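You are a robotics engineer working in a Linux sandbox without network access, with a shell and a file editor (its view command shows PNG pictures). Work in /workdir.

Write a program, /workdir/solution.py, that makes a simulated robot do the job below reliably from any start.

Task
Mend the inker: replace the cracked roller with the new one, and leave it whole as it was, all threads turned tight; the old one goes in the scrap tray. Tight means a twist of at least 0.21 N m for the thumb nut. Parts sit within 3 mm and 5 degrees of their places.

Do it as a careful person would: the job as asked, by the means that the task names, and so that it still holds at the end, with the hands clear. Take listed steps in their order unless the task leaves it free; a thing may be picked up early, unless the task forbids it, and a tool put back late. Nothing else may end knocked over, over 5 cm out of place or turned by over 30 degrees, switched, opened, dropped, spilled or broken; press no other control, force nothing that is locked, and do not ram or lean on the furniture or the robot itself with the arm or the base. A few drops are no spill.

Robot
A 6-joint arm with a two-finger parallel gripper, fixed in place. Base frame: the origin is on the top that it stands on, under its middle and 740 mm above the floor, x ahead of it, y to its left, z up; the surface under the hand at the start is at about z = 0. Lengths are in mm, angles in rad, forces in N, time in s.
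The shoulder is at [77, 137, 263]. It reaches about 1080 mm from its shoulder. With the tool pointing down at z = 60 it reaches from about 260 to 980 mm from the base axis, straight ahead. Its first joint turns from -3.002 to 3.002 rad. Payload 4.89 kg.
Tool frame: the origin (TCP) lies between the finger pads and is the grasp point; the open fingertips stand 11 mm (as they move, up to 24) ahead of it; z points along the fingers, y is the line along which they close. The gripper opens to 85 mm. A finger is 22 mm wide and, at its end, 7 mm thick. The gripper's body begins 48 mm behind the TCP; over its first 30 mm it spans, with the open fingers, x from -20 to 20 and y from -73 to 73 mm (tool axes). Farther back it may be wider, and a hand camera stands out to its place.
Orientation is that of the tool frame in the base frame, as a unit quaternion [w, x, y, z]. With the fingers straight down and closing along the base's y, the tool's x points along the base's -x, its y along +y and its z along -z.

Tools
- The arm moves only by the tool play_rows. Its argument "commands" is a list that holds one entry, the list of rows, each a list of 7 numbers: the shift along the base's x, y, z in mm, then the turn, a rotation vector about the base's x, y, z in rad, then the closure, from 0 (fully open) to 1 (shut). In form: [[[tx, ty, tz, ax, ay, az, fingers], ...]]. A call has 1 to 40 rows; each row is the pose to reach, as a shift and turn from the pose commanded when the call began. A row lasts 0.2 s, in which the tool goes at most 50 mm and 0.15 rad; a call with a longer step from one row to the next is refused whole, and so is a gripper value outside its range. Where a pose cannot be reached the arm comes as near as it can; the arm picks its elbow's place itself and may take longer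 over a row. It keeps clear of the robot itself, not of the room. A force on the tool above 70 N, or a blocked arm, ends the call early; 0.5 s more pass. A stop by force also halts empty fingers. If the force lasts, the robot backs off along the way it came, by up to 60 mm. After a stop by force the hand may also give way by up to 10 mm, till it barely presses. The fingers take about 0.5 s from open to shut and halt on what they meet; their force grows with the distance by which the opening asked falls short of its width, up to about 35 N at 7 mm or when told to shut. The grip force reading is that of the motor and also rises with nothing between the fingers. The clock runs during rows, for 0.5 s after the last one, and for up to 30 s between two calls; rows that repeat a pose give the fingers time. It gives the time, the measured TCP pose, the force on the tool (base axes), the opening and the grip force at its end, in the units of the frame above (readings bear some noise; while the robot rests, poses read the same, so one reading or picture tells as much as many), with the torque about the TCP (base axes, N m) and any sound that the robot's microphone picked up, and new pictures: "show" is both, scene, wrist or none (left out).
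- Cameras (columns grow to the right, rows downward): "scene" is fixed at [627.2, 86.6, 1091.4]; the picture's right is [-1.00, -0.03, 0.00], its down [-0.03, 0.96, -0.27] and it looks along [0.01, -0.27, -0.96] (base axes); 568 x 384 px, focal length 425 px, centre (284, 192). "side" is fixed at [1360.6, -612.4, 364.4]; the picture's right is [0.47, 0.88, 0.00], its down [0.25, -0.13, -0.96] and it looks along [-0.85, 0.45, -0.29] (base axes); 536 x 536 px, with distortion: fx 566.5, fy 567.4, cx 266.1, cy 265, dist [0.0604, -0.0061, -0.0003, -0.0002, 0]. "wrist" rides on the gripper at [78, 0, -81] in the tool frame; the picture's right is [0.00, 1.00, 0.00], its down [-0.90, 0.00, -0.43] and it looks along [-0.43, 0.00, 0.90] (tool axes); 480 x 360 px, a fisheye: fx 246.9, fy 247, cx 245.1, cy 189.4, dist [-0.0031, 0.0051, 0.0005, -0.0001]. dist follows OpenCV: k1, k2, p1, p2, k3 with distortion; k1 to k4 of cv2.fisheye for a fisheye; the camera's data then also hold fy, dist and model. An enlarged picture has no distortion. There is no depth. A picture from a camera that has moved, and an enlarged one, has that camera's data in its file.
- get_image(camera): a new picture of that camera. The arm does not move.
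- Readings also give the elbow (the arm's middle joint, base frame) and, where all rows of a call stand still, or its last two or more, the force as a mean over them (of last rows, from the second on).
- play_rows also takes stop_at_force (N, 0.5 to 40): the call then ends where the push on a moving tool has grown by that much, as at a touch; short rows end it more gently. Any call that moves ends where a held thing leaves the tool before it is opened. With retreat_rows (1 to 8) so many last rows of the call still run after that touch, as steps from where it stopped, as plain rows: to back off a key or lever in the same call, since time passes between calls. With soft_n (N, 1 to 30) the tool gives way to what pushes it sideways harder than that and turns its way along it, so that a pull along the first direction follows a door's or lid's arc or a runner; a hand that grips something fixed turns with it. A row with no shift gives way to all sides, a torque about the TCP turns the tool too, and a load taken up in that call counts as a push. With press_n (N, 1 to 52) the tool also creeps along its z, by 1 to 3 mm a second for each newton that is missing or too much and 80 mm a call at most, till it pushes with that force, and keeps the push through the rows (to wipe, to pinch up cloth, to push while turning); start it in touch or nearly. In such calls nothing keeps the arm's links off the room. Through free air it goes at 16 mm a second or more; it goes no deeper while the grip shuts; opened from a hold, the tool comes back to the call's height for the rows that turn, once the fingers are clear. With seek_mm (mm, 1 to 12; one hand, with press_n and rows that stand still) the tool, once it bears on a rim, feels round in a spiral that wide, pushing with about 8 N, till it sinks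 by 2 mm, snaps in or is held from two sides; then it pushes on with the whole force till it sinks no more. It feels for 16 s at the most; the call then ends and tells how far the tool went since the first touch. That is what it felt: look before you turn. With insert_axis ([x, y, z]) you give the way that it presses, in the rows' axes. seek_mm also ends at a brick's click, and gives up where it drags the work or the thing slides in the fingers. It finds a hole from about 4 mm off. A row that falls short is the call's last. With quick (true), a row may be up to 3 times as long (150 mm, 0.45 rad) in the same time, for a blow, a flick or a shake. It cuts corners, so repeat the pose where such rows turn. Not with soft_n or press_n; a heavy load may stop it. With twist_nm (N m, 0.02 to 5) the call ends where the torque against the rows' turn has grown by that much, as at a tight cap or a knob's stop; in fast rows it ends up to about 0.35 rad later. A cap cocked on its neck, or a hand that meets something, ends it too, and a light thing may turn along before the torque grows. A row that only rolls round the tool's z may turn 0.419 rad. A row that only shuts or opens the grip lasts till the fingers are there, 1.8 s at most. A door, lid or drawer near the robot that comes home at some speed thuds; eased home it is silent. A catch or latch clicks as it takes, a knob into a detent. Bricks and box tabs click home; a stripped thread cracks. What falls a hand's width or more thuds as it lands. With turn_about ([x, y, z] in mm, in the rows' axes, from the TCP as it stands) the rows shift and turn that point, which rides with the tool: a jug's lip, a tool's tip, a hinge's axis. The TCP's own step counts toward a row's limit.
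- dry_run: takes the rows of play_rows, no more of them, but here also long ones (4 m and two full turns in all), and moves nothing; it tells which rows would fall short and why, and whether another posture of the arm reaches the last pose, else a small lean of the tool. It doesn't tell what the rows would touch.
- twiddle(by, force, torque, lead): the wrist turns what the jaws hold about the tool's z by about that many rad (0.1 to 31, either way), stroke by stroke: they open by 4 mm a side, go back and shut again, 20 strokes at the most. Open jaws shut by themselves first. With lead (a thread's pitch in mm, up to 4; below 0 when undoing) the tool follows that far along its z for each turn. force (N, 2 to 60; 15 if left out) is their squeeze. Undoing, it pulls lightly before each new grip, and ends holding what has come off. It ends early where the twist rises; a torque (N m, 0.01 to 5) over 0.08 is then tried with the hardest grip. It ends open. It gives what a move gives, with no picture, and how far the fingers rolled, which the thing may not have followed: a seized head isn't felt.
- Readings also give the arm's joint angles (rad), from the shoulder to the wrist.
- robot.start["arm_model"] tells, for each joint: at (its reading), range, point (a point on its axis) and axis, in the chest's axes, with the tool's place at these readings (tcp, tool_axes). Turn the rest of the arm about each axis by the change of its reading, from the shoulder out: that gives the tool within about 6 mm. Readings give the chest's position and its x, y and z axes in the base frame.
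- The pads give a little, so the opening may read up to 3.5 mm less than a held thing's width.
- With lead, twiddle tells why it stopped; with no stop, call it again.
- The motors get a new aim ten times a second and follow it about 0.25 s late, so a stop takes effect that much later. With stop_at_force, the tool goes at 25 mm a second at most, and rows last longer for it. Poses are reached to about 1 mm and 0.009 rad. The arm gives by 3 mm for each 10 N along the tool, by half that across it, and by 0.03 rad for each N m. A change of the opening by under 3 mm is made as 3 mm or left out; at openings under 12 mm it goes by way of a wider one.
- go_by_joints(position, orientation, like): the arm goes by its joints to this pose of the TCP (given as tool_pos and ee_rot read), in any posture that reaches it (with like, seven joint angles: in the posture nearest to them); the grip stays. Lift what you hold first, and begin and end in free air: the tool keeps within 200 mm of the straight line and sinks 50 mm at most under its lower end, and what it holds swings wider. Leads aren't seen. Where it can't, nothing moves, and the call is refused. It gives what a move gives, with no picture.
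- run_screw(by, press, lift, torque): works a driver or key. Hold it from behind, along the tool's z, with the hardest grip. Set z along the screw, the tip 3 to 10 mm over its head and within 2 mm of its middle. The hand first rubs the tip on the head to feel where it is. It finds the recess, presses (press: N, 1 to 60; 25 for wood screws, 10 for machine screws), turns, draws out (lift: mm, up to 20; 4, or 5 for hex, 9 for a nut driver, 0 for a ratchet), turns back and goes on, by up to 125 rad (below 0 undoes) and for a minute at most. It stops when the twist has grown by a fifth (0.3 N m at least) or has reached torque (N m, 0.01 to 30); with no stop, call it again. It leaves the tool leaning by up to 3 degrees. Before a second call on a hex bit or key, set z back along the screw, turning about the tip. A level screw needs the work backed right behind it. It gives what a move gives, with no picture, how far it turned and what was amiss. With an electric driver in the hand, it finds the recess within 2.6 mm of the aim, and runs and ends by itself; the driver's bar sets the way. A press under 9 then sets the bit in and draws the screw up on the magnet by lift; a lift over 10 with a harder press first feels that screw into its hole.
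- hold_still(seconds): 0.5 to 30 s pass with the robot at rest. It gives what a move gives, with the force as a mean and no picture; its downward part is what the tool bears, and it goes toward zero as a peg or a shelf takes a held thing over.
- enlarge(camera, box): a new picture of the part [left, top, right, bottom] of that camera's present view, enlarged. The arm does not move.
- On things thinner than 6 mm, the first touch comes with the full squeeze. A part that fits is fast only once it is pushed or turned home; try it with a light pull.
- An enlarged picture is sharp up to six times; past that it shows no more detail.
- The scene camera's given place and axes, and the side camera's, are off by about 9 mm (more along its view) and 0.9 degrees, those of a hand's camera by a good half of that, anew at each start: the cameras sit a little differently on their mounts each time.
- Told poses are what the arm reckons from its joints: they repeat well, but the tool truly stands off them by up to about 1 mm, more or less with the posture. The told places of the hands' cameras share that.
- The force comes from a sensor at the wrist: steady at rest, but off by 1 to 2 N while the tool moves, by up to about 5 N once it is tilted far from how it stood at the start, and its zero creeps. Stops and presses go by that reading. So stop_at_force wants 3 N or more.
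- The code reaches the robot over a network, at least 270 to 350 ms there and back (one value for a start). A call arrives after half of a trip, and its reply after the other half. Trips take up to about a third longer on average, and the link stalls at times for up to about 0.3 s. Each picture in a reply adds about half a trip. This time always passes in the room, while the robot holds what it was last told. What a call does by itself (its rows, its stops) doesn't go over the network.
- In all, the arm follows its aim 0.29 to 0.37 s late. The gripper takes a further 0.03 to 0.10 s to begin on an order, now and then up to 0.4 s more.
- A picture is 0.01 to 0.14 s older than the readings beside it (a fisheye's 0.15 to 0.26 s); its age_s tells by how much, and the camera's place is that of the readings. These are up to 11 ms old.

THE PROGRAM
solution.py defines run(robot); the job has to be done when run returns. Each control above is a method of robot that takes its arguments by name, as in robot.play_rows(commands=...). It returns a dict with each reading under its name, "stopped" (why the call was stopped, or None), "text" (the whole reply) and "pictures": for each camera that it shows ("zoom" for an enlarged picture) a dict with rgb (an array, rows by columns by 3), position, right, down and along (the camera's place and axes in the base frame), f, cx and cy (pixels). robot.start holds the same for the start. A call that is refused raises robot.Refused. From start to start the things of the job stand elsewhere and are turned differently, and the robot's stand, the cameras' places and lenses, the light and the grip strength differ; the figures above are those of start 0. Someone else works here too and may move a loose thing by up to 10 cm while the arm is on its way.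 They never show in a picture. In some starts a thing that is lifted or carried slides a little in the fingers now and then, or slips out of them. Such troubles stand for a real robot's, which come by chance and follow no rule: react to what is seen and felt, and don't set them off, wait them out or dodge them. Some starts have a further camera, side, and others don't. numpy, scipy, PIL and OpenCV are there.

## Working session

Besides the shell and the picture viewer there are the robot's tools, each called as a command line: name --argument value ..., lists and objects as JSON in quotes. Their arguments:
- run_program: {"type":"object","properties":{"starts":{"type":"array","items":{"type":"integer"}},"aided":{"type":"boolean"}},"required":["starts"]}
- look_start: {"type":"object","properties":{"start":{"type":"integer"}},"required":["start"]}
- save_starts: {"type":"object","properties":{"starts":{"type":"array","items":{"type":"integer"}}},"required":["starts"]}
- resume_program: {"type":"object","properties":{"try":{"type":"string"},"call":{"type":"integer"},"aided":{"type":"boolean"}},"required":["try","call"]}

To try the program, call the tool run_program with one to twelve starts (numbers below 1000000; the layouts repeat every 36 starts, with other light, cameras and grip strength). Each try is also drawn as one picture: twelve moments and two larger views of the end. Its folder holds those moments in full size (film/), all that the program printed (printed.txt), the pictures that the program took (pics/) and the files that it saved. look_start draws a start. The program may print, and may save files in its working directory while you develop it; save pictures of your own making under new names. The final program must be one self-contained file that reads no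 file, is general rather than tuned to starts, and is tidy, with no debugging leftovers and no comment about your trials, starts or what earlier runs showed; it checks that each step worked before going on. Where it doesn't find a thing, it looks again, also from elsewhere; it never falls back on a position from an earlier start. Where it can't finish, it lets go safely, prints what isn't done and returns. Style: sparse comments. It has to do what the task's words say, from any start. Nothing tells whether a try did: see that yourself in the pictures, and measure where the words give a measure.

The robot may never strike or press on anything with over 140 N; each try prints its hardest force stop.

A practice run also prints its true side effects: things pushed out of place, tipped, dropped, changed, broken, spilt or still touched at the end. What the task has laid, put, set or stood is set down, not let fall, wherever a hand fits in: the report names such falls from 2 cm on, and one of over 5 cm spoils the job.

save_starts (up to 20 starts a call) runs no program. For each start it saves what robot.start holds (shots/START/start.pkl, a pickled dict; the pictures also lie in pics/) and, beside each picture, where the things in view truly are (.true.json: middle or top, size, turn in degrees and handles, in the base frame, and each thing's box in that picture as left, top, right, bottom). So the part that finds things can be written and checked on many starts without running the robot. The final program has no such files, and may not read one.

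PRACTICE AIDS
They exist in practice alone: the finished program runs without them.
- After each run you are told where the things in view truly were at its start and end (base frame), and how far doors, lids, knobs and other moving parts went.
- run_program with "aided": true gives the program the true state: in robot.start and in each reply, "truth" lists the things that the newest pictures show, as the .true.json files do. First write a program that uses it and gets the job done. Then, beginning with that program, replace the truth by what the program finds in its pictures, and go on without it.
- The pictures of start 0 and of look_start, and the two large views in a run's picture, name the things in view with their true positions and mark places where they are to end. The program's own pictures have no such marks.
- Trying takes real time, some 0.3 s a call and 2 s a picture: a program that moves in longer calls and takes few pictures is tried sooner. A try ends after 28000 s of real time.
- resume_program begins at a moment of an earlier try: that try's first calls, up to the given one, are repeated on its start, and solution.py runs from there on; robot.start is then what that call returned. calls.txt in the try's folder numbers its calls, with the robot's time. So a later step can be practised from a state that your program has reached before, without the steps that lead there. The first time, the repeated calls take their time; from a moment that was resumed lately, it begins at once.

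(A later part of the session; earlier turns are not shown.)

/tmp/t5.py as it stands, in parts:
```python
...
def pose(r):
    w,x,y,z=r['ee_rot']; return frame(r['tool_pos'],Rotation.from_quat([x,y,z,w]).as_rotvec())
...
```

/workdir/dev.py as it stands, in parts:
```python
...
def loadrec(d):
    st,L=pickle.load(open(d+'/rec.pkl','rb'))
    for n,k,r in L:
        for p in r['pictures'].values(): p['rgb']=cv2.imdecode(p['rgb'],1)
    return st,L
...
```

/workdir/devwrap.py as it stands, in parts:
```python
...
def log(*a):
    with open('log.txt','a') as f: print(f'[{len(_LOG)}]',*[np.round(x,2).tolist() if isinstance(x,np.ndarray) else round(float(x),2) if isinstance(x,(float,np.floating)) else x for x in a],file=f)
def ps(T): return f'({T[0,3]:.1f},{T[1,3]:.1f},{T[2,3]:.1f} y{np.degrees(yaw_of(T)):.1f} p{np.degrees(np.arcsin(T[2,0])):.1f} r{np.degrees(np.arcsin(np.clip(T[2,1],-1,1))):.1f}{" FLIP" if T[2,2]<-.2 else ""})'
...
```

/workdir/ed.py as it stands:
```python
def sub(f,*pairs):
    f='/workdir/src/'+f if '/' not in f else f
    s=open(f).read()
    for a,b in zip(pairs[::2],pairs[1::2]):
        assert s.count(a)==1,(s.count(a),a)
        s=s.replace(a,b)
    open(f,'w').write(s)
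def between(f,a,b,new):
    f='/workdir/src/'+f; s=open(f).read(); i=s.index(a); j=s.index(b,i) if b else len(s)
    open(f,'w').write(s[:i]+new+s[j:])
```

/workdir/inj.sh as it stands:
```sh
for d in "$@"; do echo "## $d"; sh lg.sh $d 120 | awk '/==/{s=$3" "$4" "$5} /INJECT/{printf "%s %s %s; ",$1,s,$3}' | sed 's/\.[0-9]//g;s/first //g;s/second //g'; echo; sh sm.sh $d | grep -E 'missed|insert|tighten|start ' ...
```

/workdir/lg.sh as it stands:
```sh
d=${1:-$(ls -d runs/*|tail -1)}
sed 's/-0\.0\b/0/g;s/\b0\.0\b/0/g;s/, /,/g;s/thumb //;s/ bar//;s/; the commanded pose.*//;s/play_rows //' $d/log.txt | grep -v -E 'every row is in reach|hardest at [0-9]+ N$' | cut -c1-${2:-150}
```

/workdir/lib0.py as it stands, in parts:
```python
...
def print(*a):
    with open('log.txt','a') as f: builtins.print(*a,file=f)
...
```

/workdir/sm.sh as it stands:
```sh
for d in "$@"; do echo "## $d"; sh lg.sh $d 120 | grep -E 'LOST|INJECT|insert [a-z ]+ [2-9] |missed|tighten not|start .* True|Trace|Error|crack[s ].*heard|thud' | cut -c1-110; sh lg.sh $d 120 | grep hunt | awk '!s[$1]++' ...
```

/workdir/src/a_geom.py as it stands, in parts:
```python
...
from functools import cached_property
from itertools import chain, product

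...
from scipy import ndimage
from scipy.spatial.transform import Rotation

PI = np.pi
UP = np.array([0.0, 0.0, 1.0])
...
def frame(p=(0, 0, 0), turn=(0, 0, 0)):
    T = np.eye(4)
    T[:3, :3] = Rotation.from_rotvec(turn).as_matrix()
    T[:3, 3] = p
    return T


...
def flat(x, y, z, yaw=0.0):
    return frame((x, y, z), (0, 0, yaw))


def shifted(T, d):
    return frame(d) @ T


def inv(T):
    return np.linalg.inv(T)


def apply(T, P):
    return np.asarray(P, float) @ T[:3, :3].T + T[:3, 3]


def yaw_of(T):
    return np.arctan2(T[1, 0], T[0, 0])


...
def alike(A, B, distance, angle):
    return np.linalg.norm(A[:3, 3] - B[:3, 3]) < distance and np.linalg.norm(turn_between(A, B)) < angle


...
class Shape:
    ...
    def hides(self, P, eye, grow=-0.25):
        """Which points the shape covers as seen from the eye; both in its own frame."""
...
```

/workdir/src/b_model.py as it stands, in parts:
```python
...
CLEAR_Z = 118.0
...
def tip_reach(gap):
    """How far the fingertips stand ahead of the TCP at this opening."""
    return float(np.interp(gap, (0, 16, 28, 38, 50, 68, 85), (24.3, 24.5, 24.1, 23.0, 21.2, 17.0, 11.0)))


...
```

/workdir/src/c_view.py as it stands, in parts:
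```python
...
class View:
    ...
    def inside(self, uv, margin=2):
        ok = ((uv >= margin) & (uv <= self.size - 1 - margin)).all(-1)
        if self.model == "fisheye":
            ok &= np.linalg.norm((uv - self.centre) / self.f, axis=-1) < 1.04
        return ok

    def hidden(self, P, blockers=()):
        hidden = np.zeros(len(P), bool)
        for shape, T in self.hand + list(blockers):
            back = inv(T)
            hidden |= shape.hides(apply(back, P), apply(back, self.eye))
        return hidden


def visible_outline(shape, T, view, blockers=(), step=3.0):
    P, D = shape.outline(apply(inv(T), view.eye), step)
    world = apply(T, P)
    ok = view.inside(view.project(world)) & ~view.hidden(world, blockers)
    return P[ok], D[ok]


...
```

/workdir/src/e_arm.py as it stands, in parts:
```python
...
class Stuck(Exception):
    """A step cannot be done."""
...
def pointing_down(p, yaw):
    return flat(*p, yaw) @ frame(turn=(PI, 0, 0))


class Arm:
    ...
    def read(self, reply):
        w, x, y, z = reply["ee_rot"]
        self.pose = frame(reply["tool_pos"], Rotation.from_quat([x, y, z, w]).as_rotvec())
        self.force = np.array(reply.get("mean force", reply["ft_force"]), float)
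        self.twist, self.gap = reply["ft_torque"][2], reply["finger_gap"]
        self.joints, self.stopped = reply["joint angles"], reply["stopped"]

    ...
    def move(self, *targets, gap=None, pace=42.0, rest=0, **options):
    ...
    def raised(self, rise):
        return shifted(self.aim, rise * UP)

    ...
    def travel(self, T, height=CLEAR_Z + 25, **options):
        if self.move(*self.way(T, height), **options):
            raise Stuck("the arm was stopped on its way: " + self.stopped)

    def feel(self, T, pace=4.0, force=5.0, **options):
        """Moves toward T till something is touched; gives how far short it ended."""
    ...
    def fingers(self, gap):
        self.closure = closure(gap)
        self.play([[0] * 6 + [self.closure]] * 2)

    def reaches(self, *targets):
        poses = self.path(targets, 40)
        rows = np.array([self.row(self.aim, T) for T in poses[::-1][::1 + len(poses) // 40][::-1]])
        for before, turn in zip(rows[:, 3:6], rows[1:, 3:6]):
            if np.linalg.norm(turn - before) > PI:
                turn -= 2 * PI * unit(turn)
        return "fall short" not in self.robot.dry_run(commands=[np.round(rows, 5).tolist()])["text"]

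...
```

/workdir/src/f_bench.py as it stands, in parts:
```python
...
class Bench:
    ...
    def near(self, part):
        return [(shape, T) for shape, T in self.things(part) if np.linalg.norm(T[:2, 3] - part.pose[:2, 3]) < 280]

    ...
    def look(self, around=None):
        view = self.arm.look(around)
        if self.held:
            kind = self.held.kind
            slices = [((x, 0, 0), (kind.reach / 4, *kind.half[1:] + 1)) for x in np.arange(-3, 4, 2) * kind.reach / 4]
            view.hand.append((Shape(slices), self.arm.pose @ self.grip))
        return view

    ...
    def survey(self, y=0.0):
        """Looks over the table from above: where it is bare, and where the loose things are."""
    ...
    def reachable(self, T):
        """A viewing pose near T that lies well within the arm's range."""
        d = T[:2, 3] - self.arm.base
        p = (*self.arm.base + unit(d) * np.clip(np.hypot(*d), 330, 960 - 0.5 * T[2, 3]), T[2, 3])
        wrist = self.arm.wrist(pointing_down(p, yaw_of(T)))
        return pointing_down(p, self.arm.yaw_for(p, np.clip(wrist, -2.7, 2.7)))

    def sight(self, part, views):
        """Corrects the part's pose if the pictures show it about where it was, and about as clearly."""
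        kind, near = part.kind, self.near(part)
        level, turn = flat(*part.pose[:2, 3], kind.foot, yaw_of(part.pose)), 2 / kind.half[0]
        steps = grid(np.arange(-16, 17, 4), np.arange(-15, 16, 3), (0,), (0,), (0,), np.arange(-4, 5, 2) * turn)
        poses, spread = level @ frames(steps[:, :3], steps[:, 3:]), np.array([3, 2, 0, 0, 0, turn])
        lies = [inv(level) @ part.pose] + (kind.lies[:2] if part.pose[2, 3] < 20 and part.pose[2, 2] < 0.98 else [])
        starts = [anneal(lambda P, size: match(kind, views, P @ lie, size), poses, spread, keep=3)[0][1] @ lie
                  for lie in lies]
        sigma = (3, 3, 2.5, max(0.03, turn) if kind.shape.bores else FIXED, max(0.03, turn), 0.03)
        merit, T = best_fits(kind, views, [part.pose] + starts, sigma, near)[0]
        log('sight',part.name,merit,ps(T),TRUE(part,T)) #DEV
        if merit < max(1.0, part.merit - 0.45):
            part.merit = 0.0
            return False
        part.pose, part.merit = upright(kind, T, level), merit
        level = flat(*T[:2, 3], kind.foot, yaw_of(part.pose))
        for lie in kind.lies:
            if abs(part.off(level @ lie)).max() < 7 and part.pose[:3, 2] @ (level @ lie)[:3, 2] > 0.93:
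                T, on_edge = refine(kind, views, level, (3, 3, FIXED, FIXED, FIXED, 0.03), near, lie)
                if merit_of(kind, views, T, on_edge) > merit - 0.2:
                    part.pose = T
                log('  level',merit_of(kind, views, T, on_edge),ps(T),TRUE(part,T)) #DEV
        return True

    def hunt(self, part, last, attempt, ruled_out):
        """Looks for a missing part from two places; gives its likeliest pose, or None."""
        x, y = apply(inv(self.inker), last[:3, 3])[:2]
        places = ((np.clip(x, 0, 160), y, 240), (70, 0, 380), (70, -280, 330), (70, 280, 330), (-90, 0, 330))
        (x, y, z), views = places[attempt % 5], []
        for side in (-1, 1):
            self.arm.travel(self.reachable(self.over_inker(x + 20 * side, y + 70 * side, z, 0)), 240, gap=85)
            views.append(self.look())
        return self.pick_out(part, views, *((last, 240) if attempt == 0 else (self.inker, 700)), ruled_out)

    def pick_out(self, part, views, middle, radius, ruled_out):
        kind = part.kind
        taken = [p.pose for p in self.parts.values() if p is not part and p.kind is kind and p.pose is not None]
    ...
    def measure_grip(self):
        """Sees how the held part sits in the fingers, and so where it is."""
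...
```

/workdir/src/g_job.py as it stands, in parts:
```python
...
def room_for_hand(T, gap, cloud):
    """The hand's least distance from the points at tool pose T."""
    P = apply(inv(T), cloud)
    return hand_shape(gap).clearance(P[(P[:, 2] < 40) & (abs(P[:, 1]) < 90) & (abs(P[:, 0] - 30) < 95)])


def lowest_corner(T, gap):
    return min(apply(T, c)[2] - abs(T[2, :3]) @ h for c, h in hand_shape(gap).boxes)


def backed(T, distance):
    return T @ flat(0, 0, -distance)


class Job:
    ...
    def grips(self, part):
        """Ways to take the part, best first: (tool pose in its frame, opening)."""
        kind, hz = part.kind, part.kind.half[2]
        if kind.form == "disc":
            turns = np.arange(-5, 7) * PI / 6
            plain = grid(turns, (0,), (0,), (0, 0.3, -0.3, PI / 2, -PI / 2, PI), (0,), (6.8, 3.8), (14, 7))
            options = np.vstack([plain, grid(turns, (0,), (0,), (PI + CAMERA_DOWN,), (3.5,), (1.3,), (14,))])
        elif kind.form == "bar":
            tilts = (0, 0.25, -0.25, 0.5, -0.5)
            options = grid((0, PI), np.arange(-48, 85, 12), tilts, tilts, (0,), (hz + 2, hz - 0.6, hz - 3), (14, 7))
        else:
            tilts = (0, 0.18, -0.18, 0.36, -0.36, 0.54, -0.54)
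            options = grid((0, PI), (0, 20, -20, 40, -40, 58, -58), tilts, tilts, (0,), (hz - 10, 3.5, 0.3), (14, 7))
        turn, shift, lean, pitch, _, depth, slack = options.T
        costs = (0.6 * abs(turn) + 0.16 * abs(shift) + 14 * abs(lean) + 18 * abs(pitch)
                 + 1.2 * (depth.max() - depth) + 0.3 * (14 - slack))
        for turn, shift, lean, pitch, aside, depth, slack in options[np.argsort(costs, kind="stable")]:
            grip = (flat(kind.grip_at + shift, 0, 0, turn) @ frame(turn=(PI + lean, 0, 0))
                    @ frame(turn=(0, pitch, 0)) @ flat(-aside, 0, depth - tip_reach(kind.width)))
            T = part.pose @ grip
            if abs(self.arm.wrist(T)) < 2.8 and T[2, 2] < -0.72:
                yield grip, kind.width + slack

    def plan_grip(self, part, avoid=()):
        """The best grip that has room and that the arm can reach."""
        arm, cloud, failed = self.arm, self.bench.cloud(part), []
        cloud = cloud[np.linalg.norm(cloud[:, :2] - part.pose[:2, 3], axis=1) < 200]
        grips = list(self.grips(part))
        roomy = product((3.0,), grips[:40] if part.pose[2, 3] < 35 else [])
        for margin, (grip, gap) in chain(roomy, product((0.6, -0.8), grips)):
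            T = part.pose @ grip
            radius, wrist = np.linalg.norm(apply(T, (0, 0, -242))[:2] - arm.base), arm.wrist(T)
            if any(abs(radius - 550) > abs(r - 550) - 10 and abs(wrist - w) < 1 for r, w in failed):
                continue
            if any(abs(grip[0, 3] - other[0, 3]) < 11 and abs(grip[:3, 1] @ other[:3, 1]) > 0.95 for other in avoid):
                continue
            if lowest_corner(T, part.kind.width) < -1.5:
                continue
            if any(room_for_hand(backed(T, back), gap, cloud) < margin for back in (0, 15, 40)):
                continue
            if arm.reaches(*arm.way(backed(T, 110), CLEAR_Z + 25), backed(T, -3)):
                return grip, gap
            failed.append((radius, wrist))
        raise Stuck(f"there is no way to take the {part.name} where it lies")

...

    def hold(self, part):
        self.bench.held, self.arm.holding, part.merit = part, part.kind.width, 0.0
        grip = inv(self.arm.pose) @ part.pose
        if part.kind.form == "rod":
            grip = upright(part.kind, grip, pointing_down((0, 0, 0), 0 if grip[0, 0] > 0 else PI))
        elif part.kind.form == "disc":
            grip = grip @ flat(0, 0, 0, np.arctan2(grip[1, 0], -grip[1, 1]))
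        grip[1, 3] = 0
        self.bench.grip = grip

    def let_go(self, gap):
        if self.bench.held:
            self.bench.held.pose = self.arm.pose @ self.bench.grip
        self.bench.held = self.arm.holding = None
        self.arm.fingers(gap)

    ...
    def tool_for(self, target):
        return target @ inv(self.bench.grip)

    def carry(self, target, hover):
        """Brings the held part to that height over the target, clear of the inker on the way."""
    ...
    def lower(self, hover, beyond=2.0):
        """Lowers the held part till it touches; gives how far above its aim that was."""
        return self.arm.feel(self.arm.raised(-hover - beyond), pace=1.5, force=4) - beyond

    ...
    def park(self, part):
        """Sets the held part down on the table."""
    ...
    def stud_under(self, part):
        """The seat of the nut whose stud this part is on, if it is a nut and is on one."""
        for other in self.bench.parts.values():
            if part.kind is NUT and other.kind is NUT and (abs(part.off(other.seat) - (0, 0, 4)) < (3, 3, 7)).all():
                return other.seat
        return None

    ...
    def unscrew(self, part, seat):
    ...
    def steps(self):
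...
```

```bash
cd /workdir && r(){ sh lg.sh runs/017_start$1 ${4:-125} | awk -F'[][]' -v a=$2 -v b=$3 '$2>=a && $2<=b' | grep -v -E 'level|survey'| awk '!/hunt/||!s[$1]++'; echo; }; r 34 201 244; r 41 365 408; r 32 323 366; r 40 320 321 330; python3 - <<'E'
exec(open('/workdir/dev.py').read())
for d,ks in (('34',range(222,228)),('41',range(376,381)),('40',(319,320))):
    st,L=loadrec('/workdir/runs/017_start'+d)
    for k in ks:
        n,a,r=L[k]
        if 'commands' in a: print(k+1,len(a['commands'][0]),np.round(a['commands'][0][-1],2).tolist(),r.get('tool_pos'),r.get('ft_force'),r.get('finger_gap'),(r.get('stopped') or '')[:30])
E
```

```text
[201] INJECT (29.1,76.0,143.2 y22.1 p-0.1 r-0.3 FLIP)
[201] LOST second keeper (405.2,-82.2,143.2 y67.0 p-0.1 r-0.3 FLIP)
[206] sight second keeper 0.51 (410.4,-43.4,78.2 y67.1 p0.7 r-0.9) ERR [44.4,59.6,-0.8] t3
[212] hunt second keeper 1.71 (366.1,-104.7,78.1 y0.0 p2.6 r-7.1) ERR [0.1,-1.7,-0.9] t3
[215] sight second keeper 1.72 (366.3,-104.0,78.9 y-0.1 p2.4 r-2.5) ERR [0.3,-1.0,-0.1] t3
[215] == second keeper park
[218] sight second keeper 1.73 (366.4,-104.0,78.8 y-0.1 p2.5 r-2.4) ERR [0.4,-1.0,-0.2] t3
[219] plan second keeper (-23.0,0,20.6 y0.0 p0.0 r0.0 FLIP) 29.8
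[222] sight second keeper 1.76 (366.3,-104.1,78.8 y0 p2.3 r-2.6) ERR [0.3,-1.1,-0.2] t3
[225] closed 0 16.0 [-0.12,0.05,2.82] (342.7,-103.6,98.4 y-0.3 p2.6 r2.3 FLIP)
[226]   ! stopped in row 1: the force on the tool passed its limit at 70 N (the readings are from after the stop)
[227] missed 0 29.9
[231] sight second keeper 1.77 (366.8,-104.7,78.9 y-0.5 p2.3 r-2.4) ERR [-0.2,-0.7,-0.1] t3
[232] plan second keeper (-35.0,0,20.6 y0.0 p0.0 r0.0 FLIP) 29.8
[235] sight second keeper 1.73 (366.6,-104.6,78.5 y-0.5 p2.0 r-2.2) ERR [-0.4,-0.6,-0.5] t3
[239] closed 0.55 16.0 [-0.1,0.07,0.7] (331.0,-104.1,98.1 y-0.5 p2.1 r2.2 FLIP)
[241] grip second keeper 1.42 (34.8,0.2,-20.2 y0.1 p0.4 r0.1) ERR [0.2,-0.7,-0.2] t3
[242] park second keeper (184.0,40.0,6.0 y-90.0 p0.0 r0.0)

[365] grip second keeper 1.35 (22.6,-0.1,-18.5 y-0.1 p4.6 r-0.1) ERR [0.3,-0.4,0.3] t0
[365] insert second keeper 4 left -0.25 spare 0 [[-0.1,0.6,-0.2],[0.3,0.3,-0.2]] [-0.5,-0.1,0.9]
[369] sight second keeper 1.7 (441.2,-158.4,78.5 y45.3 p0.4 r-0.1) ERR [0.2,-0.4,0.5] t0
[369] == first keeper insert
[372] sight first keeper 1.83 (638.2,-300.4,3.7 y58.1 p-0.3 r0.6) ERR [-0.8,-0.4,-0.3] t0
[373] plan first keeper (-23.0,-5.7,22.3 y0.0 p0.0 r-14.3 FLIP) 29.8
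[376] sight first keeper 1.56 (638.2,-300.4,3.8 y58.1 p-0.2 r0.2) ERR [-0.8,-0.4,-0.2] t0
[379] closed 0 0 [-0.84,-1.46,8.56] (632.4,-323.5,32.5 y57.7 p-0.1 r-14.3 FLIP)
[380] missed 0 30.0
[384] sight first keeper 1.83 (637.4,-300.2,3.5 y56.1 p-0.3 r0.3) ERR [-0.6,-1.2,-0.5] t0
[385] plan first keeper (-11.0,-5.7,22.3 y0.0 p0.0 r-14.3 FLIP) 29.8
[388] sight first keeper 1.64 (637.4,-300.2,3.6 y56.1 p-0.2 r0.1) ERR [-0.6,-1.2,-0.4] t0
[391]   ! stopped in row 2: the force on the tool passed its limit at 70 N (the readings are from after the stop)
[391] closed 0 0 [-0.35,-0.46,9.1] (637.4,-312.8,33.0 y55.7 p0 r-14.4 FLIP)
[392] missed 0 30.0
[396] sight first keeper 1.82 (637.2,-299.9,3.6 y56.5 p-0.2 r0.5) ERR [-0.8,-0.9,-0.4] t0
[397] plan first keeper (1.0,-5.7,22.3 y0.0 p0.0 r-14.3 FLIP) 22.8
[400] sight first keeper 1.68 (637.3,-299.8,4.1 y56.5 p-0.1 r0) ERR [-0.7,-0.8,0.1] t0
[403] closed 0 16.3 [-1.31,-0.62,2.29] (642.3,-302.2,28.6 y56.6 p0.1 r-14.0 FLIP)
[405] grip first keeper 1.37 (-1.2,-0.6,-25.7 y0.0 p-0.6 r-11.9) ERR [-1.2,-1.2,-0.9] t2
[407] grip first keeper 1.43 (-1.0,-0.6,-25.1 y0.0 p-0.3 r-12.0) ERR [-0.3,-0.9,-0.6] t0

[323] INJECT (9.3,141.1,148.1 y22.9 p1.5 r0.3 FLIP)
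[323] LOST second keeper (359.8,-278.5,148.1 y23.1 p1.5 r0.3 FLIP)
[325] == second keeper insert
[328] sight second keeper 0.66 (384.8,-263.9,9.5 y24.0 p-1.3 r-0.1) 
[334] hunt second keeper 1.8 (378.9,-233.0,4.1 y176.3 p-0.6 r5.2) 
[337] sight second keeper 1.78 (378.5,-233.4,2.0 y-3.5 p-1.1 r-5.5) 
[338] plan second keeper (13.0,0,20.6 y0.0 p0.0 r0.0 FLIP) 22.8
[341] sight second keeper 1.74 (378.4,-232.9,1.8 y-3.5 p-1.3 r0.3) 
[343] missed 30.61 22.4
[347] sight second keeper 1.77 (378.7,-232.9,1.9 y-3.6 p-1.3 r0.5) 
[348] plan second keeper (25.0,0,20.6 y0.0 p0.0 r0.0 FLIP) 22.8
[351] sight second keeper 1.65 (378.5,-233.0,2.7 y-3.5 p-0.8 r-0.2) 
[353] missed 30.4 22.4
[357] sight second keeper 1.78 (378.4,-233.0,1.7 y-3.5 p-1.2 r0) 
[358] plan second keeper (49.0,0,20.6 y0.0 p0.0 r0.0 FLIP) 29.8
[361] sight second keeper 1.64 (378.4,-232.9,3.1 y-3.5 p-0.3 r0.6) 
[364] closed 0 16.0 [-0.66,1.64,0.75] (427.8,-236.1,25.4 y-3.1 p0.2 r0.3 FLIP)
[366] grip second keeper 1.37 (-50.3,-0.1,-22.5 y-0.2 p-0.5 r0.4) ERR [-1.5,-0.3,-1.7] t180

[320]   ! dry_run would fall short: row 3,4,5,6,7 (row 3: the arm would meet the robot's body; short by 18.0 mm and 0.052 rad; no clear posture reaches the last pose from here; it does with the tool turned by [0.175,0.192,0] rad about the base axes)
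[321]   ! dry_run would fall short: row 23,24,25,26,27,28,29,30 (row 23: the arm would meet the robot's body; short by 2.0 mm and 0.087 rad; no clear posture reaches the last pose from here; it does with the tool turned by [-0.175,-0.192,0] rad about the base axes)

223 1 [0.16, -0.22, -4.9, -0.0, 0.0, 0.0, 0.65] [341.4, -101.5, 126.3] [0.1, 0.3, 0.0] 30.4 
224 12 [1.16, -1.28, -28.45, 0.0, -0.0, 0.0, 0.65] [342.6, -103.8, 97.7] [-0.2, 0.3, 0.0] 30.4 
225 2 [0.0, 0.0, 0.0, 0.0, 0.0, 0.0, 1.0] [342.7, -103.6, 98.4] [-0.3, 1.1, 3.7] 16.0 
226 9 [0.0, 0.0, 26.0, 0.0, 0.0, 0.0, 1.0] [342.1, -103.2, 99.1] [-1.2, 0.9, -1.6] 16.0 stopped in row 1: the force on
227 2 [0.0, 0.0, 0.0, 0.0, 0.0, 0.0, 0.65] [342.8, -103.7, 98.4] [0.4, -0.2, 0.1] 29.9 
228 6 [-1.29, 1.24, 32.45, 0.0, 0.0, -0.0, 0.65] [341.4, -102.1, 130.8] [0.2, 0.1, -0.7] 29.9 
377 1 [-0.84, 0.58, -4.67, -0.0, 0.0, -0.0, 0.65] [636.6, -326.2, 53.5] [-1.0, -0.8, 0.7] 30.0 
378 11 [-5.99, 3.73, -25.18, -0.0, -0.0, -0.0, 0.65] [630.8, -323.0, 28.1] [-0.9, -0.4, 1.3] 30.0 
379 2 [0.0, 0.0, 0.0, 0.0, 0.0, 0.0, 1.0] [632.4, -323.5, 32.5] [-0.8, -1.8, 9.9] 0.0 
380 2 [0.0, 0.0, 0.0, 0.0, 0.0, 0.0, 0.65] [632.3, -323.5, 32.4] [-1.0, -1.0, 0.7] 30.0 
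381 6 [6.83, -4.25, 31.49, 0.0, 0.0, 0.0, 0.65] [637.4, -327.5, 59.3] [-0.9, -0.3, 0.6] 30.0 
320 7 [-52.48, -48.32, -126.18, -0.17, -0.18, 0.0, 0.18] None None None 
321 30 [-52.48, -48.32, -126.18, -0.28, 0.27, 3.12, 0.18] None None None 
```

```bash
cd /workdir && python3 - <<'E'
from ed import *
sub('c_view.py','''        return ok

    def hidden(self, P, blockers=()):
        hidden = np.zeros(len(P), bool)
        for shape, T in self.hand + list(blockers):
            back = inv(T)
            hidden |= shape.hides(apply(back, P), apply(back, self.eye))
        return hidden
''','''        return ok


def in_sight(P, eye, blockers):
    shown = np.ones(len(P), bool)
    for shape, T in blockers:
        back = inv(T)
        shown &= ~shape.hides(apply(back, P), apply(back, eye))
    return shown
''','& ~view.hidden(world, blockers)','& in_sight(world, view.eye, view.hand + list(blockers))')
sub('f_bench.py','''    def sight(self, part, views):''','''    def shown(self, part, T):
        """The share of the part that the wrist camera sees past other things from tool pose T."""
        return in_sight(part.cloud[::7], (T @ self.arm.camera)[:3, 3], self.near(part)).mean()

    def viewpoint(self, part):
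        """A tool pose over the part from which little of it is hidden."""
        arm, p = self.arm, (*part.pose[:2, 3], max(part.pose[2, 3] + 90, 150))
        poses = [(pointing_down(p, yaw_of(part.pose) + turn), abs(turn) / 60 + abs(np.sin(turn)) / 10)
                 for turn in np.arange(-3, 5) * PI / 4]
        poses = [T for T, _ in sorted(poses, key=lambda pair: pair[1] - self.shown(part, pair[0]))
                 if abs(arm.wrist(T)) < 2.7]
        for T in poses[:3]:
            if arm.reaches(*arm.way(T, CLEAR_Z + 25)):
                return T
        return self.reachable(shifted(poses[0], 50 * UP))

    def sight(self, part, views):''',
'''            views.append(self.look())
        return self.pick_out''','''            views.append(self.look())
            if attempt < 5:
                views[-1].hand += [(p.kind.shape, p.pose) for p in self.parts.values()
                                   if p is not part and p.kind.colour == part.kind.colour and p.pose is not None]
        return self.pick_out''')
between('g_job.py','''    def plan_grip(''','''    def hold(''','''    def plan_grip(self, part, avoid, margin, count=None):
        """The best of so many grips that has this much room and that the arm can reach, or None."""
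        arm, cloud, failed = self.arm, self.bench.cloud(part), []
        cloud = cloud[np.linalg.norm(cloud[:, :2] - part.pose[:2, 3], axis=1) < 200]
        for grip, gap in islice(self.grips(part), count):
            T = part.pose @ grip
            wrist = backed(T, 242)
            strain = abs(np.linalg.norm(wrist[:2, 3] - arm.base) - 580)
            if any(alike(wrist, other, 25, 0.2) or (strain + 10 > most > 260 and alike(wrist, other, 999, 1.2))
                   for other, most in failed):
                continue
            if any(abs(grip[0, 3] - other[0, 3]) < 11 and abs(grip[:3, 1] @ other[:3, 1]) > 0.95 for other in avoid):
                continue
            if lowest_corner(T, part.kind.width) < -1.5:
                continue
            if any(room_for_hand(backed(T, back), gap, cloud) < margin for back in (0, 15, 40)):
                continue
            if arm.reaches(*arm.way(backed(T, 110), CLEAR_Z + 25), backed(T, -3)):
                return grip, gap
            failed.append((wrist, strain))
        return None

    def locate(self, part):
        """Brings the camera over the part, wherever it has got to; gives the picture that shows it."""
        arm, bench, ruled_out = self.arm, self.bench, []
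        last = bench.inker if part.pose is None else part.pose
        for attempt in range(9):
            if part.pose is not None:
                arm.travel(bench.viewpoint(part), gap=70)
                view = arm.look(part.cloud, margin=25)
                if bench.sight(part, [view]):
                    return view
                if attempt:
                    ruled_out.append(part.pose)
            if attempt == 0:
                bench.survey()
            part.pose = bench.hunt(part, last, attempt, ruled_out)
        raise Stuck(f"the {part.name} was not found")

    def take(self, part):
        avoid = []
        for attempt in range(9):
            view = None if part.untouched else self.locate(part)
            part.untouched = False
            stud, on_table = self.stud_under(part), part.pose[2, 3] < 35
            if stud is not None:
                self.unscrew(part, stud)
                return
            plan = on_table and self.plan_grip(part, avoid, 3.0, 60)
            if part.kind.form == "bar" and abs(part.pose[2, 1]) > 0.85:
                self.topple(part)
            elif on_table and not plan and part.kind.form != "rod" and attempt % 2 == 0:
                self.drag(part)
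                avoid = []
            else:
                plan = plan or self.plan_grip(part, avoid, 0.6) or self.plan_grip(part, avoid, -0.8)
                if plan and self.pick(part, *plan, view):
                    return
                avoid = avoid[-2:] + [plan[0]] if plan else []
        raise Stuck(f"the {part.name} could not be picked up")

    def pick(self, part, grip, gap, view):
        """Comes down on the part, has a closer look, grips and lifts it; tells whether it came along."""
        arm, bench, kind = self.arm, self.bench, part.kind
        log('plan',part.name,ps(grip),gap) #DEV
        hover = kind.half[2] + 28
        arm.travel(backed(part.pose @ grip, 110 if part.pose[2, 3] < 40 else hover + 15), gap=gap)
        ready = arm.feel(backed(part.pose @ grip, hover), pace=12, force=10) < 4
        if ready and view and bench.shown(part, arm.pose) > 0.6:
            ready = bench.sight(part, [view, arm.look(part.cloud, margin=20)])
        T = backed(part.pose @ grip, -1.0)
        if ready and alike(arm.aim, backed(T, hover), 30, 0.35):
            arm.move(backed(T, hover - 4))
            short = arm.feel(shifted(T, UP * max(0.0, 0.7 - lowest_corner(T, kind.width))), pace=2.5)
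            if short < 5:
                if short and kind.form != "rod":
                    arm.move(arm.raised(0.5))
                arm.fingers(0)
                log('closed',short,arm.gap,arm.force,ps(arm.pose)) #DEV
                if abs(arm.gap - kind.width) < 3:
                    self.hold(part)
                    if arm.feel(arm.raised(26), pace=3, force=16) < 4:
                        return True
                self.let_go(gap)
            log('missed',short,arm.gap) #DEV
        arm.feel(backed(arm.aim, hover), pace=6, force=16)
        return False

    def topple(self, part):
        """Pushes a bar that stands on its edge over with the shut fingers."""
        arm, cloud = self.arm, self.bench.cloud(part)
        T = pointing_down(part.pose[:3, 3] + UP * (0.45 * part.kind.half[1] + tip_reach(0)), yaw_of(part.pose))
        if abs(arm.wrist(T)) > 2.7:
            T = T @ flat(0, 0, 0, PI)
        sweeps = [[T @ flat(0, side * y, 0) for y in (-17, 0, 17)] for side in (1, -1)]
        start, end, _ = max(sweeps, key=lambda sweep: min(room_for_hand(sweep[0], 0, cloud), 5)
                            + min(room_for_hand(sweep[2], 0, cloud), 25) / 10)
        log('topple',ps(start)) #DEV
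        arm.travel(backed(start, 100), gap=0)
        if arm.feel(start) < 3:
            arm.feel(end, pace=3)
        arm.feel(arm.raised(40), pace=6, force=12)

    def drag(self, part):
        """Presses on a part that leaves the fingers no room, and slides it out into the open."""
        arm, cloud, P = self.arm, self.bench.cloud(part), part.cloud[::5]
        others, turns = cKDTree(cloud[:, :2]), yaw_of(self.bench.inker) + np.arange(16) * PI / 8
        way = max((apply(flat(0, 0, 0, turn), (30, 0, 0)) for turn in turns),
                  key=lambda d: sum(others.query((P + s * d)[:, :2])[0].min() for s in (0.3, 0.6, 1)))
        top = (*part.pose[:2, 3] + 0.1 * way[:2], P[:, 2].max() + tip_reach(0))
        poses = [T for T in (pointing_down(top, turn) for turn in turns) if abs(arm.wrist(T)) < 2.7]
        for T in sorted(poses, key=lambda T: -room_for_hand(T, 0, cloud))[:5]:
            if arm.reaches(*arm.way(T, CLEAR_Z + 25), shifted(T, way)):
                log('drag',ps(T),way,room_for_hand(T, 0, cloud)) #DEV
                arm.travel(backed(T, 100), gap=0)
                if arm.feel(backed(T, 6)) < 2 and self.lower(6, 8) < 4:
                    arm.move(shifted(arm.aim, way), pace=3, press_n=5)
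                arm.move(arm.raised(10), pace=3)
                arm.feel(arm.raised(60), pace=6, force=12)
                return

''')
sub('g_job.py','''            if abs(self.arm.wrist(T)) < 2.8 and T[2, 2] < -0.72:
''','''            askew = kind.form == "bar" and abs(T[2, 1]) > abs(part.pose[2, 1]) + 0.05
            if abs(self.arm.wrist(T)) < 2.8 and T[2, 2] < -0.72 and not askew:
''')
sub('a_geom.py','from itertools import chain, product','from itertools import islice','from scipy.spatial.transform','from scipy.spatial import cKDTree\nfrom scipy.spatial.transform')
E
sed -i "s/'LOST|INJECT|/'LOST|INJECT|drag|topple|/" sm.sh; sed -i "s/'missed|insert/'drag|topple|missed|insert/" inj.sh
cat > side.py <<'E'

def DEV(robot):
    job=Job(robot); arm,bench=job.arm,job.bench
    for text,f in job.steps()[:7]: f()
    def put(name,x,y,yaw,lean=0):
        part=bench.parts[name]; job.take(part); bench.measure_grip()
        place=bench.inker@flat(x,y,part.kind.foot+(30 if lean else 7),yaw)
        if abs(arm.wrist(job.tool_for(place)))>2.6: place=place@flat(0,0,0,PI)
        job.carry(place,5)
        if lean: arm.move(arm.aim@frame(turn=(lean,0,0)),pace=5); job.lower(30,8); arm.move(arm.raised(2))
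        job.let_go(part.kind.width+(16 if lean else 5)); arm.move(backed(arm.aim,120))
        part.pose=place; part.pose[2,3]=part.kind.foot
        log('PUT',name); job.take(part); bench.measure_grip(); job.park(part)
    put('finger guard',96,0,PI/2)
    put('first keeper bar',130,-270,PI/2,0.65)
    put('first keeper bar',130,-270,PI/2,-0.7)
    put('second keeper bar',92,0,PI/2)
    put('first thumb nut',96,-70,0)
    put('second thumb nut',40,131,PI/2)
E
sh build.sh side.py
```

```text
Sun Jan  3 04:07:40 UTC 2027
```

run_program --starts '[0]' --aided true

```text
start 0: the program crashed; ended at 500 s after 239 calls; force stops 0; side effects: none; picture: runs/018_start0/film.png
truly, at the start (base frame, mm): damper roller middle [524.0, -211.0, 42.0], turned 135.0 degrees; new roller middle [343.0, 100.0, 24.0], turned 97.0 degrees; copper rider middle [544.0, -191.0, 60.0], turned 135.0 degrees; keeper bar middle [612.0, -259.0, 78.0], turned 135.0 degrees; keeper bar middle [477.0, -123.0, 78.0], turned 135.0 degrees; finger guard middle [591.0, -144.0, 86.0], turned 135.0 degrees; thumb nut middle [659.0, -212.0, 95.0], turned 135.0 degrees; thumb nut middle [523.0, -76.0, 95.0], turned 135.0 degrees; cracked roller middle [565.0, -170.0, 42.0], turned 135.0 degrees; scrap tray inside top [728.0, -445.0, 4.0], turned 135.0 degrees; roller cradle middle [339.0, -18.0, 19.0], turned 151.0 degrees
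truly, at the end (base frame, mm): damper roller middle [524.0, -211.0, 42.0], turned 135.0 degrees; new roller middle [343.0, 100.0, 24.0], turned 97.0 degrees; copper rider middle [544.0, -191.0, 60.0], turned 135.0 degrees; keeper bar middle [816.0, -302.0, 4.0], turned -134.0 degrees; keeper bar middle [477.0, -123.0, 78.0], turned 135.0 degrees; finger guard middle [680.0, -56.0, 3.0], turned 135.0 degrees; thumb nut middle [719.0, -173.0, 7.0], turned 24.0 degrees; thumb nut middle [553.0, 15.0, 7.0], turned -78.0 degrees; cracked roller middle [565.0, -170.0, 42.0], turned 135.0 degrees; scrap tray inside top [728.0, -445.0, 4.0], turned 135.0 degrees; scrap tray middle [728.0, -445.0, 15.0], turned 135.0 degrees
Traceback (most recent call last):
  File "solution.py", line 1595, in run
    try: DEV(REC)
         ~~~^^^^^
  File "solution.py", line 1621, in DEV
    put('first keeper bar',130,-270,PI/2,0.65)
    ~~~^^^^^^^^^^^^^^^^^^^^^^^^^^^^^^^^^^^^^^^
  File "solution.py", line 1619, in put
    log('PUT',name); job.take(part); bench.measure_grip(); job.park(part)
                     ~~~~~~~~^^^^^^
  File "solution.py", line 1106, in take
    view = None if part.untouched else self.locate(part)
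                                       ~~~~~~~~~~~^^^^^^
  File "solution.py", line 1092, in locate
    arm.travel(bench.viewpoint(part), gap=70)
    ~~~~~~~~~~^^^^^^^^^^^^^^^^^^^^^^^^^^^^^^^
  File "solution.py", line 749, in travel
    raise Stuck("the arm was stopped on its way: " + self.stopped)
<run_path>.Stuck: the arm was stopped on its way: it fell short
```

```bash
cd /workdir && sh lg.sh runs/018_start0 125 | awk '/PUT/{f=1} f' | grep -v -E 'level|survey|grip|closed|the push'| awk '!/hunt/||!s[$1]++' | head -70
```

```text
[176] PUT finger guard
[179] sight finger guard 1.79 (613.6,-122.6,2.3 y134.3 p-0.2 r-0.1) ERR [-0.4,0.4,-0.7] t0
[180] drag (612.5,-119.9,30.3 y45.0 p0.0 r0.0 FLIP) [-11.48,27.72,0] 7.36
[190] sight finger guard 1.2 (610.8,-104.3,3.4 y134.2 p-0.7 r0.5) ERR [8.8,-9.3,0.4] t0
[196] hunt finger guard 1.35 (601.6,-95.0,2.7 y134.4 p-1.0 r12.6) ERR [-0.4,0,-0.3] t0
[199] sight finger guard 1.78 (602.1,-95.0,2.3 y134.3 p-0.3 r-0.2) ERR [0.1,0,-0.7] t0
[200] plan finger guard (12.0,0,21.9 y0.0 p0.0 r0.0 FLIP) 36.0
[203] sight finger guard 1.82 (602.0,-95.3,2.3 y134.3 p-0.3 r0.7) ERR [0,-0.3,-0.7] t0
[210] park finger guard (192.0,0,3.0 y90.0 p0.0 r0.0)
[218] sight finger guard 1.81 (680.5,-56.2,2.4 y134.7 p-0.2 r-0.1) ERR [0.5,-0.2,-0.6] t0
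[219] plan first keeper (-23.0,0,18.0 y0.0 p0.0 r0.0 FLIP) 29.8
[235]   ! out of reach,approached as far as the arm can: row 2 (row 2: joint 3 at its end (1 is at the shoulder); short by 39
[235] PUT first keeper
[236]   ! dry_run would fall short: row 3 (row 3: joint 3 at its end (1 is at the shoulder); short by 18.0 mm and 0 rad; anot
[237]   ! dry_run would fall short: row 3,4 (row 3: joint 3 at its end (1 is at the shoulder); short by 18.0 mm and 0 rad; an
[238]   ! dry_run would fall short: row 3 (row 3: joint 3 at its end (1 is at the shoulder); short by 18.0 mm and 0 rad; anot
[239]   ! out of reach,approached as far as the arm can: row 2 (row 2: joint 3 at its end (1 is at the shoulder); short by 20
[239] Traceback (most recent call last):
  File "solution.py",line 1595,in run
    try: DEV(REC)
         ~~~^^^^^
  File "solution.py",line 1621,in DEV
    put('first keeper',130,-270,PI/2,0.65)
    ~~~^^^^^^^^^^^^^^^^^^^^^^^^^^^^^^^^^^^^^^^
  File "solution.py",line 1619,in put
                     ~~~~~~~~^^^^^^
  File "solution.py",line 1106,in take
    view = None if part.untouched else self.locate(part)
                                       ~~~~~~~~~~~^^^^^^
  File "solution.py",line 1092,in locate
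    arm.travel(bench.viewpoint(part),gap=70)
    ~~~~~~~~~~^^^^^^^^^^^^^^^^^^^^^^^^^^^^^^^
  File "solution.py",line 749,in travel
    raise Stuck("the arm was stopped on its way: " + self.stopped)
<run_path>.Stuck: the arm was stopped on its way: it fell short

[239] cpu 11.49
```

```bash
cd /workdir && wc -l src/*.py && cat src/e_arm.py && cat side.py
```

```text
  159 src/a_geom.py
   83 src/b_model.py
  181 src/c_view.py
  212 src/d_search.py
  171 src/e_arm.py
  208 src/f_bench.py
  556 src/g_job.py
 1570 total


# ---------------------------------------------------------------- the arm

class Lost(Exception):
    """The held part has left the fingers."""


class Stuck(Exception):
    """A step cannot be done."""


def closure(gap):
    return float(np.clip(1 - gap / 85, 0, 1))


def pointing_down(p, yaw):
    return flat(*p, yaw) @ frame(turn=(PI, 0, 0))


class Arm:
    WRIST_END = 2.9

    def __init__(self, robot):
        self.robot, self.closure, self.holding = robot, 0.0, None
        self.read(robot.start)
        self.aim = self.pose
        model = robot.start["arm_model"]
        self.base = np.add(robot.start["chest position"], model["point"][0])[:2]
        self.offset = np.subtract(model["tcp"], model["point"][0]) @ model["axis"][1]
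        self.lens = View(robot.start["pictures"]["wrist"])
        self.camera = inv(self.pose) @ self.lens.told
        self.sightings, self.mount = [self.camera], np.eye(4)

    def read(self, reply):
        w, x, y, z = reply["ee_rot"]
        self.pose = frame(reply["tool_pos"], Rotation.from_quat([x, y, z, w]).as_rotvec())
        self.force = np.array(reply.get("mean force", reply["ft_force"]), float)
        self.twist, self.gap = reply["ft_torque"][2], reply["finger_gap"]
        self.joints, self.stopped = reply["joint angles"], reply["stopped"]

    def swing(self, T):
        """The first joint's angle for this tool pose."""
        d = apply(T, (0, 0, -242))[:2] - self.base
        return np.arctan2(d[1], d[0]) - np.arcsin(np.clip(self.offset / np.hypot(*d), -1, 1))

    def wrist(self, T):
        """The last joint's angle for this tool pose."""
        return wrap(self.swing(T) + PI - yaw_of(T))

    def yaw_for(self, p, wrist):
        return self.swing(pointing_down(p, 0)) + PI - wrist

    def row(self, start, T):
        return [*(T[:3, 3] - start[:3, 3]), *turn_between(start, T), self.closure]

    def play(self, rows, **options):
        """Runs the rows; tells whether something stopped them."""
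        self.read(self.robot.play_rows(commands=[np.round(rows, 5).tolist()], **options))
        p = self.aim[:3, 3] + rows[-1][:3]
        self.aim = frame(p, rows[-1][3:6]) @ frame(-self.aim[:3, 3]) @ self.aim
        lag = self.pose[:3, 3] - p
        if self.stopped or np.linalg.norm(lag) > 8 or np.linalg.norm(turn_between(self.aim, self.pose)) > 0.06:
            self.aim = self.pose
        elif "press_n" in options:
            self.aim = shifted(self.aim, (lag[2] - 0.3 * options["press_n"]) * UP)
        elif np.linalg.norm(rows[-1][:3]) > 8:
            self.aim = shifted(self.aim, 0.3 * lag)
        if self.holding and (self.gap < self.holding - 5 or "left the tool" in (self.stopped or "")):
            self.holding = None
            raise Lost()
        return bool(self.stopped)

    def path(self, targets, pace):
        """Poses a row apart through the targets, turning the way round that the wrist allows."""
        poses, A = [], self.aim
        for B in targets:
            yaw = wrap(self.swing(B) - self.swing(A)) - self.wrist(B) + self.wrist(A)
            tilt, shift = turn_between(A, flat(0, 0, 0, -yaw) @ B), B[:3, 3] - A[:3, 3]
            n = int(np.ceil(max(np.linalg.norm(shift) / pace, (abs(yaw) + np.linalg.norm(tilt)) / 0.14, 1e-6)))
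            for s in np.arange(1, n + 1) / n:
                T = flat(0, 0, 0, s * yaw) @ frame(turn=s * tilt) @ A
                T[:3, 3] = A[:3, 3] + s * shift
                poses.append(T)
            A = B
        return poses

    def move(self, *targets, gap=None, pace=42.0, rest=0, **options):
        if gap is not None:
            self.closure = closure(gap)
        poses = self.path(targets, pace)
        poses += poses[-1:] * rest
        rows = []
        for i, T in enumerate(poses):
            rows.append(self.row(self.aim, T))
            if i == len(poses) - 1 or len(rows) == 40 or np.linalg.norm(rows[-1][3:6]) > 2.9:
                if self.play(rows, **options):
                    return True
                if not alike(self.aim, T, 8, 0.06):
                    self.stopped = "it fell short"
                    return True
                rows = []
        return False

    def raised(self, rise):
        return shifted(self.aim, rise * UP)

    def way(self, T, height):
        """Up to that height, across, and down to T."""
        return [shifted(P, UP * max(0.0, height - P[2, 3])) for P in (self.aim, T)] + [T]

    def travel(self, T, height=CLEAR_Z + 25, **options):
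        if self.move(*self.way(T, height), **options):
            raise Stuck("the arm was stopped on its way: " + self.stopped)

    def feel(self, T, pace=4.0, force=5.0, **options):
        """Moves toward T till something is touched; gives how far short it ended."""
        for _ in range(3):
            before = self.pose[:3, 3]
            touched = self.move(T, pace=pace, stop_at_force=force, **options)
            short = np.linalg.norm(T[:3, 3] - self.pose[:3, 3]) if touched else 0.0
            if short < 4 or np.linalg.norm(self.pose[:3, 3] - before) < 1.5:
                break
            pace = min(pace, 2.0)
        return short

    def line_up(self, T, within, tries):
        """Works off the error that a move to T has left across the table."""
        for _ in range(tries):
            error = (T[:3, 3] - self.pose[:3, 3]) * (1, 1, 0)
            if abs(error).max() < within:
                return
            lead = self.aim[:3, 3] - T[:3, 3] + np.where(abs(error) < within, 0, 0.6 * error)
            self.move(shifted(T, np.clip(lead, -0.9, 0.9)))

    def roll_rows(self, angle, step=0.41, rise=0.0):
        """Rows that turn the upright tool about the vertical."""
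        n = int(abs(angle) / step) + 1
        return [[0, 0, rise, 0, 0, angle * i / n, self.closure] for i in range(1, n + 1)]

    def fingers(self, gap):
        self.closure = closure(gap)
        self.play([[0] * 6 + [self.closure]] * 2)

    def reaches(self, *targets):
        poses = self.path(targets, 40)
        rows = np.array([self.row(self.aim, T) for T in poses[::-1][::1 + len(poses) // 40][::-1]])
        for before, turn in zip(rows[:, 3:6], rows[1:, 3:6]):
            if np.linalg.norm(turn - before) > PI:
                turn -= 2 * PI * unit(turn)
        return "fall short" not in self.robot.dry_run(commands=[np.round(rows, 5).tolist()])["text"]

    def look(self, around=None, margin=12):
        """A wrist picture, enlarged on the given points if there are any."""
        if around is None:
            picture = self.robot.get_image(camera="wrist")["pictures"]["wrist"]
        else:
            uv = self.lens.pixels(apply(inv(self.pose @ self.camera @ self.mount), around))
            limit = np.array([(45, 0), self.lens.size - (45, 15)])
            low = np.clip(uv.min(0) - margin, limit[0], limit[1] - 70)
            high = np.clip(uv.max(0) + margin, low + 70, limit[1])
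            box = [int(v) for v in (*low, *high)]
            picture = self.robot.enlarge(camera="wrist", box=box)["pictures"]["zoom"]
        view = View(picture, self.mount)
        if len(self.sightings) < 8:
            self.sightings.append(inv(self.pose) @ view.told)
            turn = Rotation.from_matrix([T[:3, :3] for T in self.sightings]).mean().as_rotvec()
            self.camera = frame(np.mean(self.sightings, axis=0)[:3, 3], turn)
        self.pose = view.told @ inv(self.camera)
        view.hand = [(hand_shape(self.gap, with_camera=False), self.pose)]
        return view

def DEV(robot):
    job=Job(robot); arm,bench=job.arm,job.bench
    for text,f in job.steps()[:7]: f()
    def put(name,x,y,yaw,lean=0):
        part=bench.parts[name]; job.take(part); bench.measure_grip()
        place=bench.inker@flat(x,y,part.kind.foot+(30 if lean else 7),yaw)
        if abs(arm.wrist(job.tool_for(place)))>2.6: place=place@flat(0,0,0,PI)
        job.carry(place,5)
        if lean: arm.move(arm.aim@frame(turn=(lean,0,0)),pace=5); job.lower(30,8); arm.move(arm.raised(2))
        job.let_go(part.kind.width+(16 if lean else 5)); arm.move(backed(arm.aim,120))
        part.pose=place; part.pose[2,3]=part.kind.foot
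        log('PUT',name); job.take(part); bench.measure_grip(); job.park(part)
    put('finger guard',96,0,PI/2)
    put('first keeper bar',130,-270,PI/2,0.65)
    put('first keeper bar',130,-270,PI/2,-0.7)
    put('second keeper bar',92,0,PI/2)
    put('first thumb nut',96,-70,0)
    put('second thumb nut',40,131,PI/2)
```

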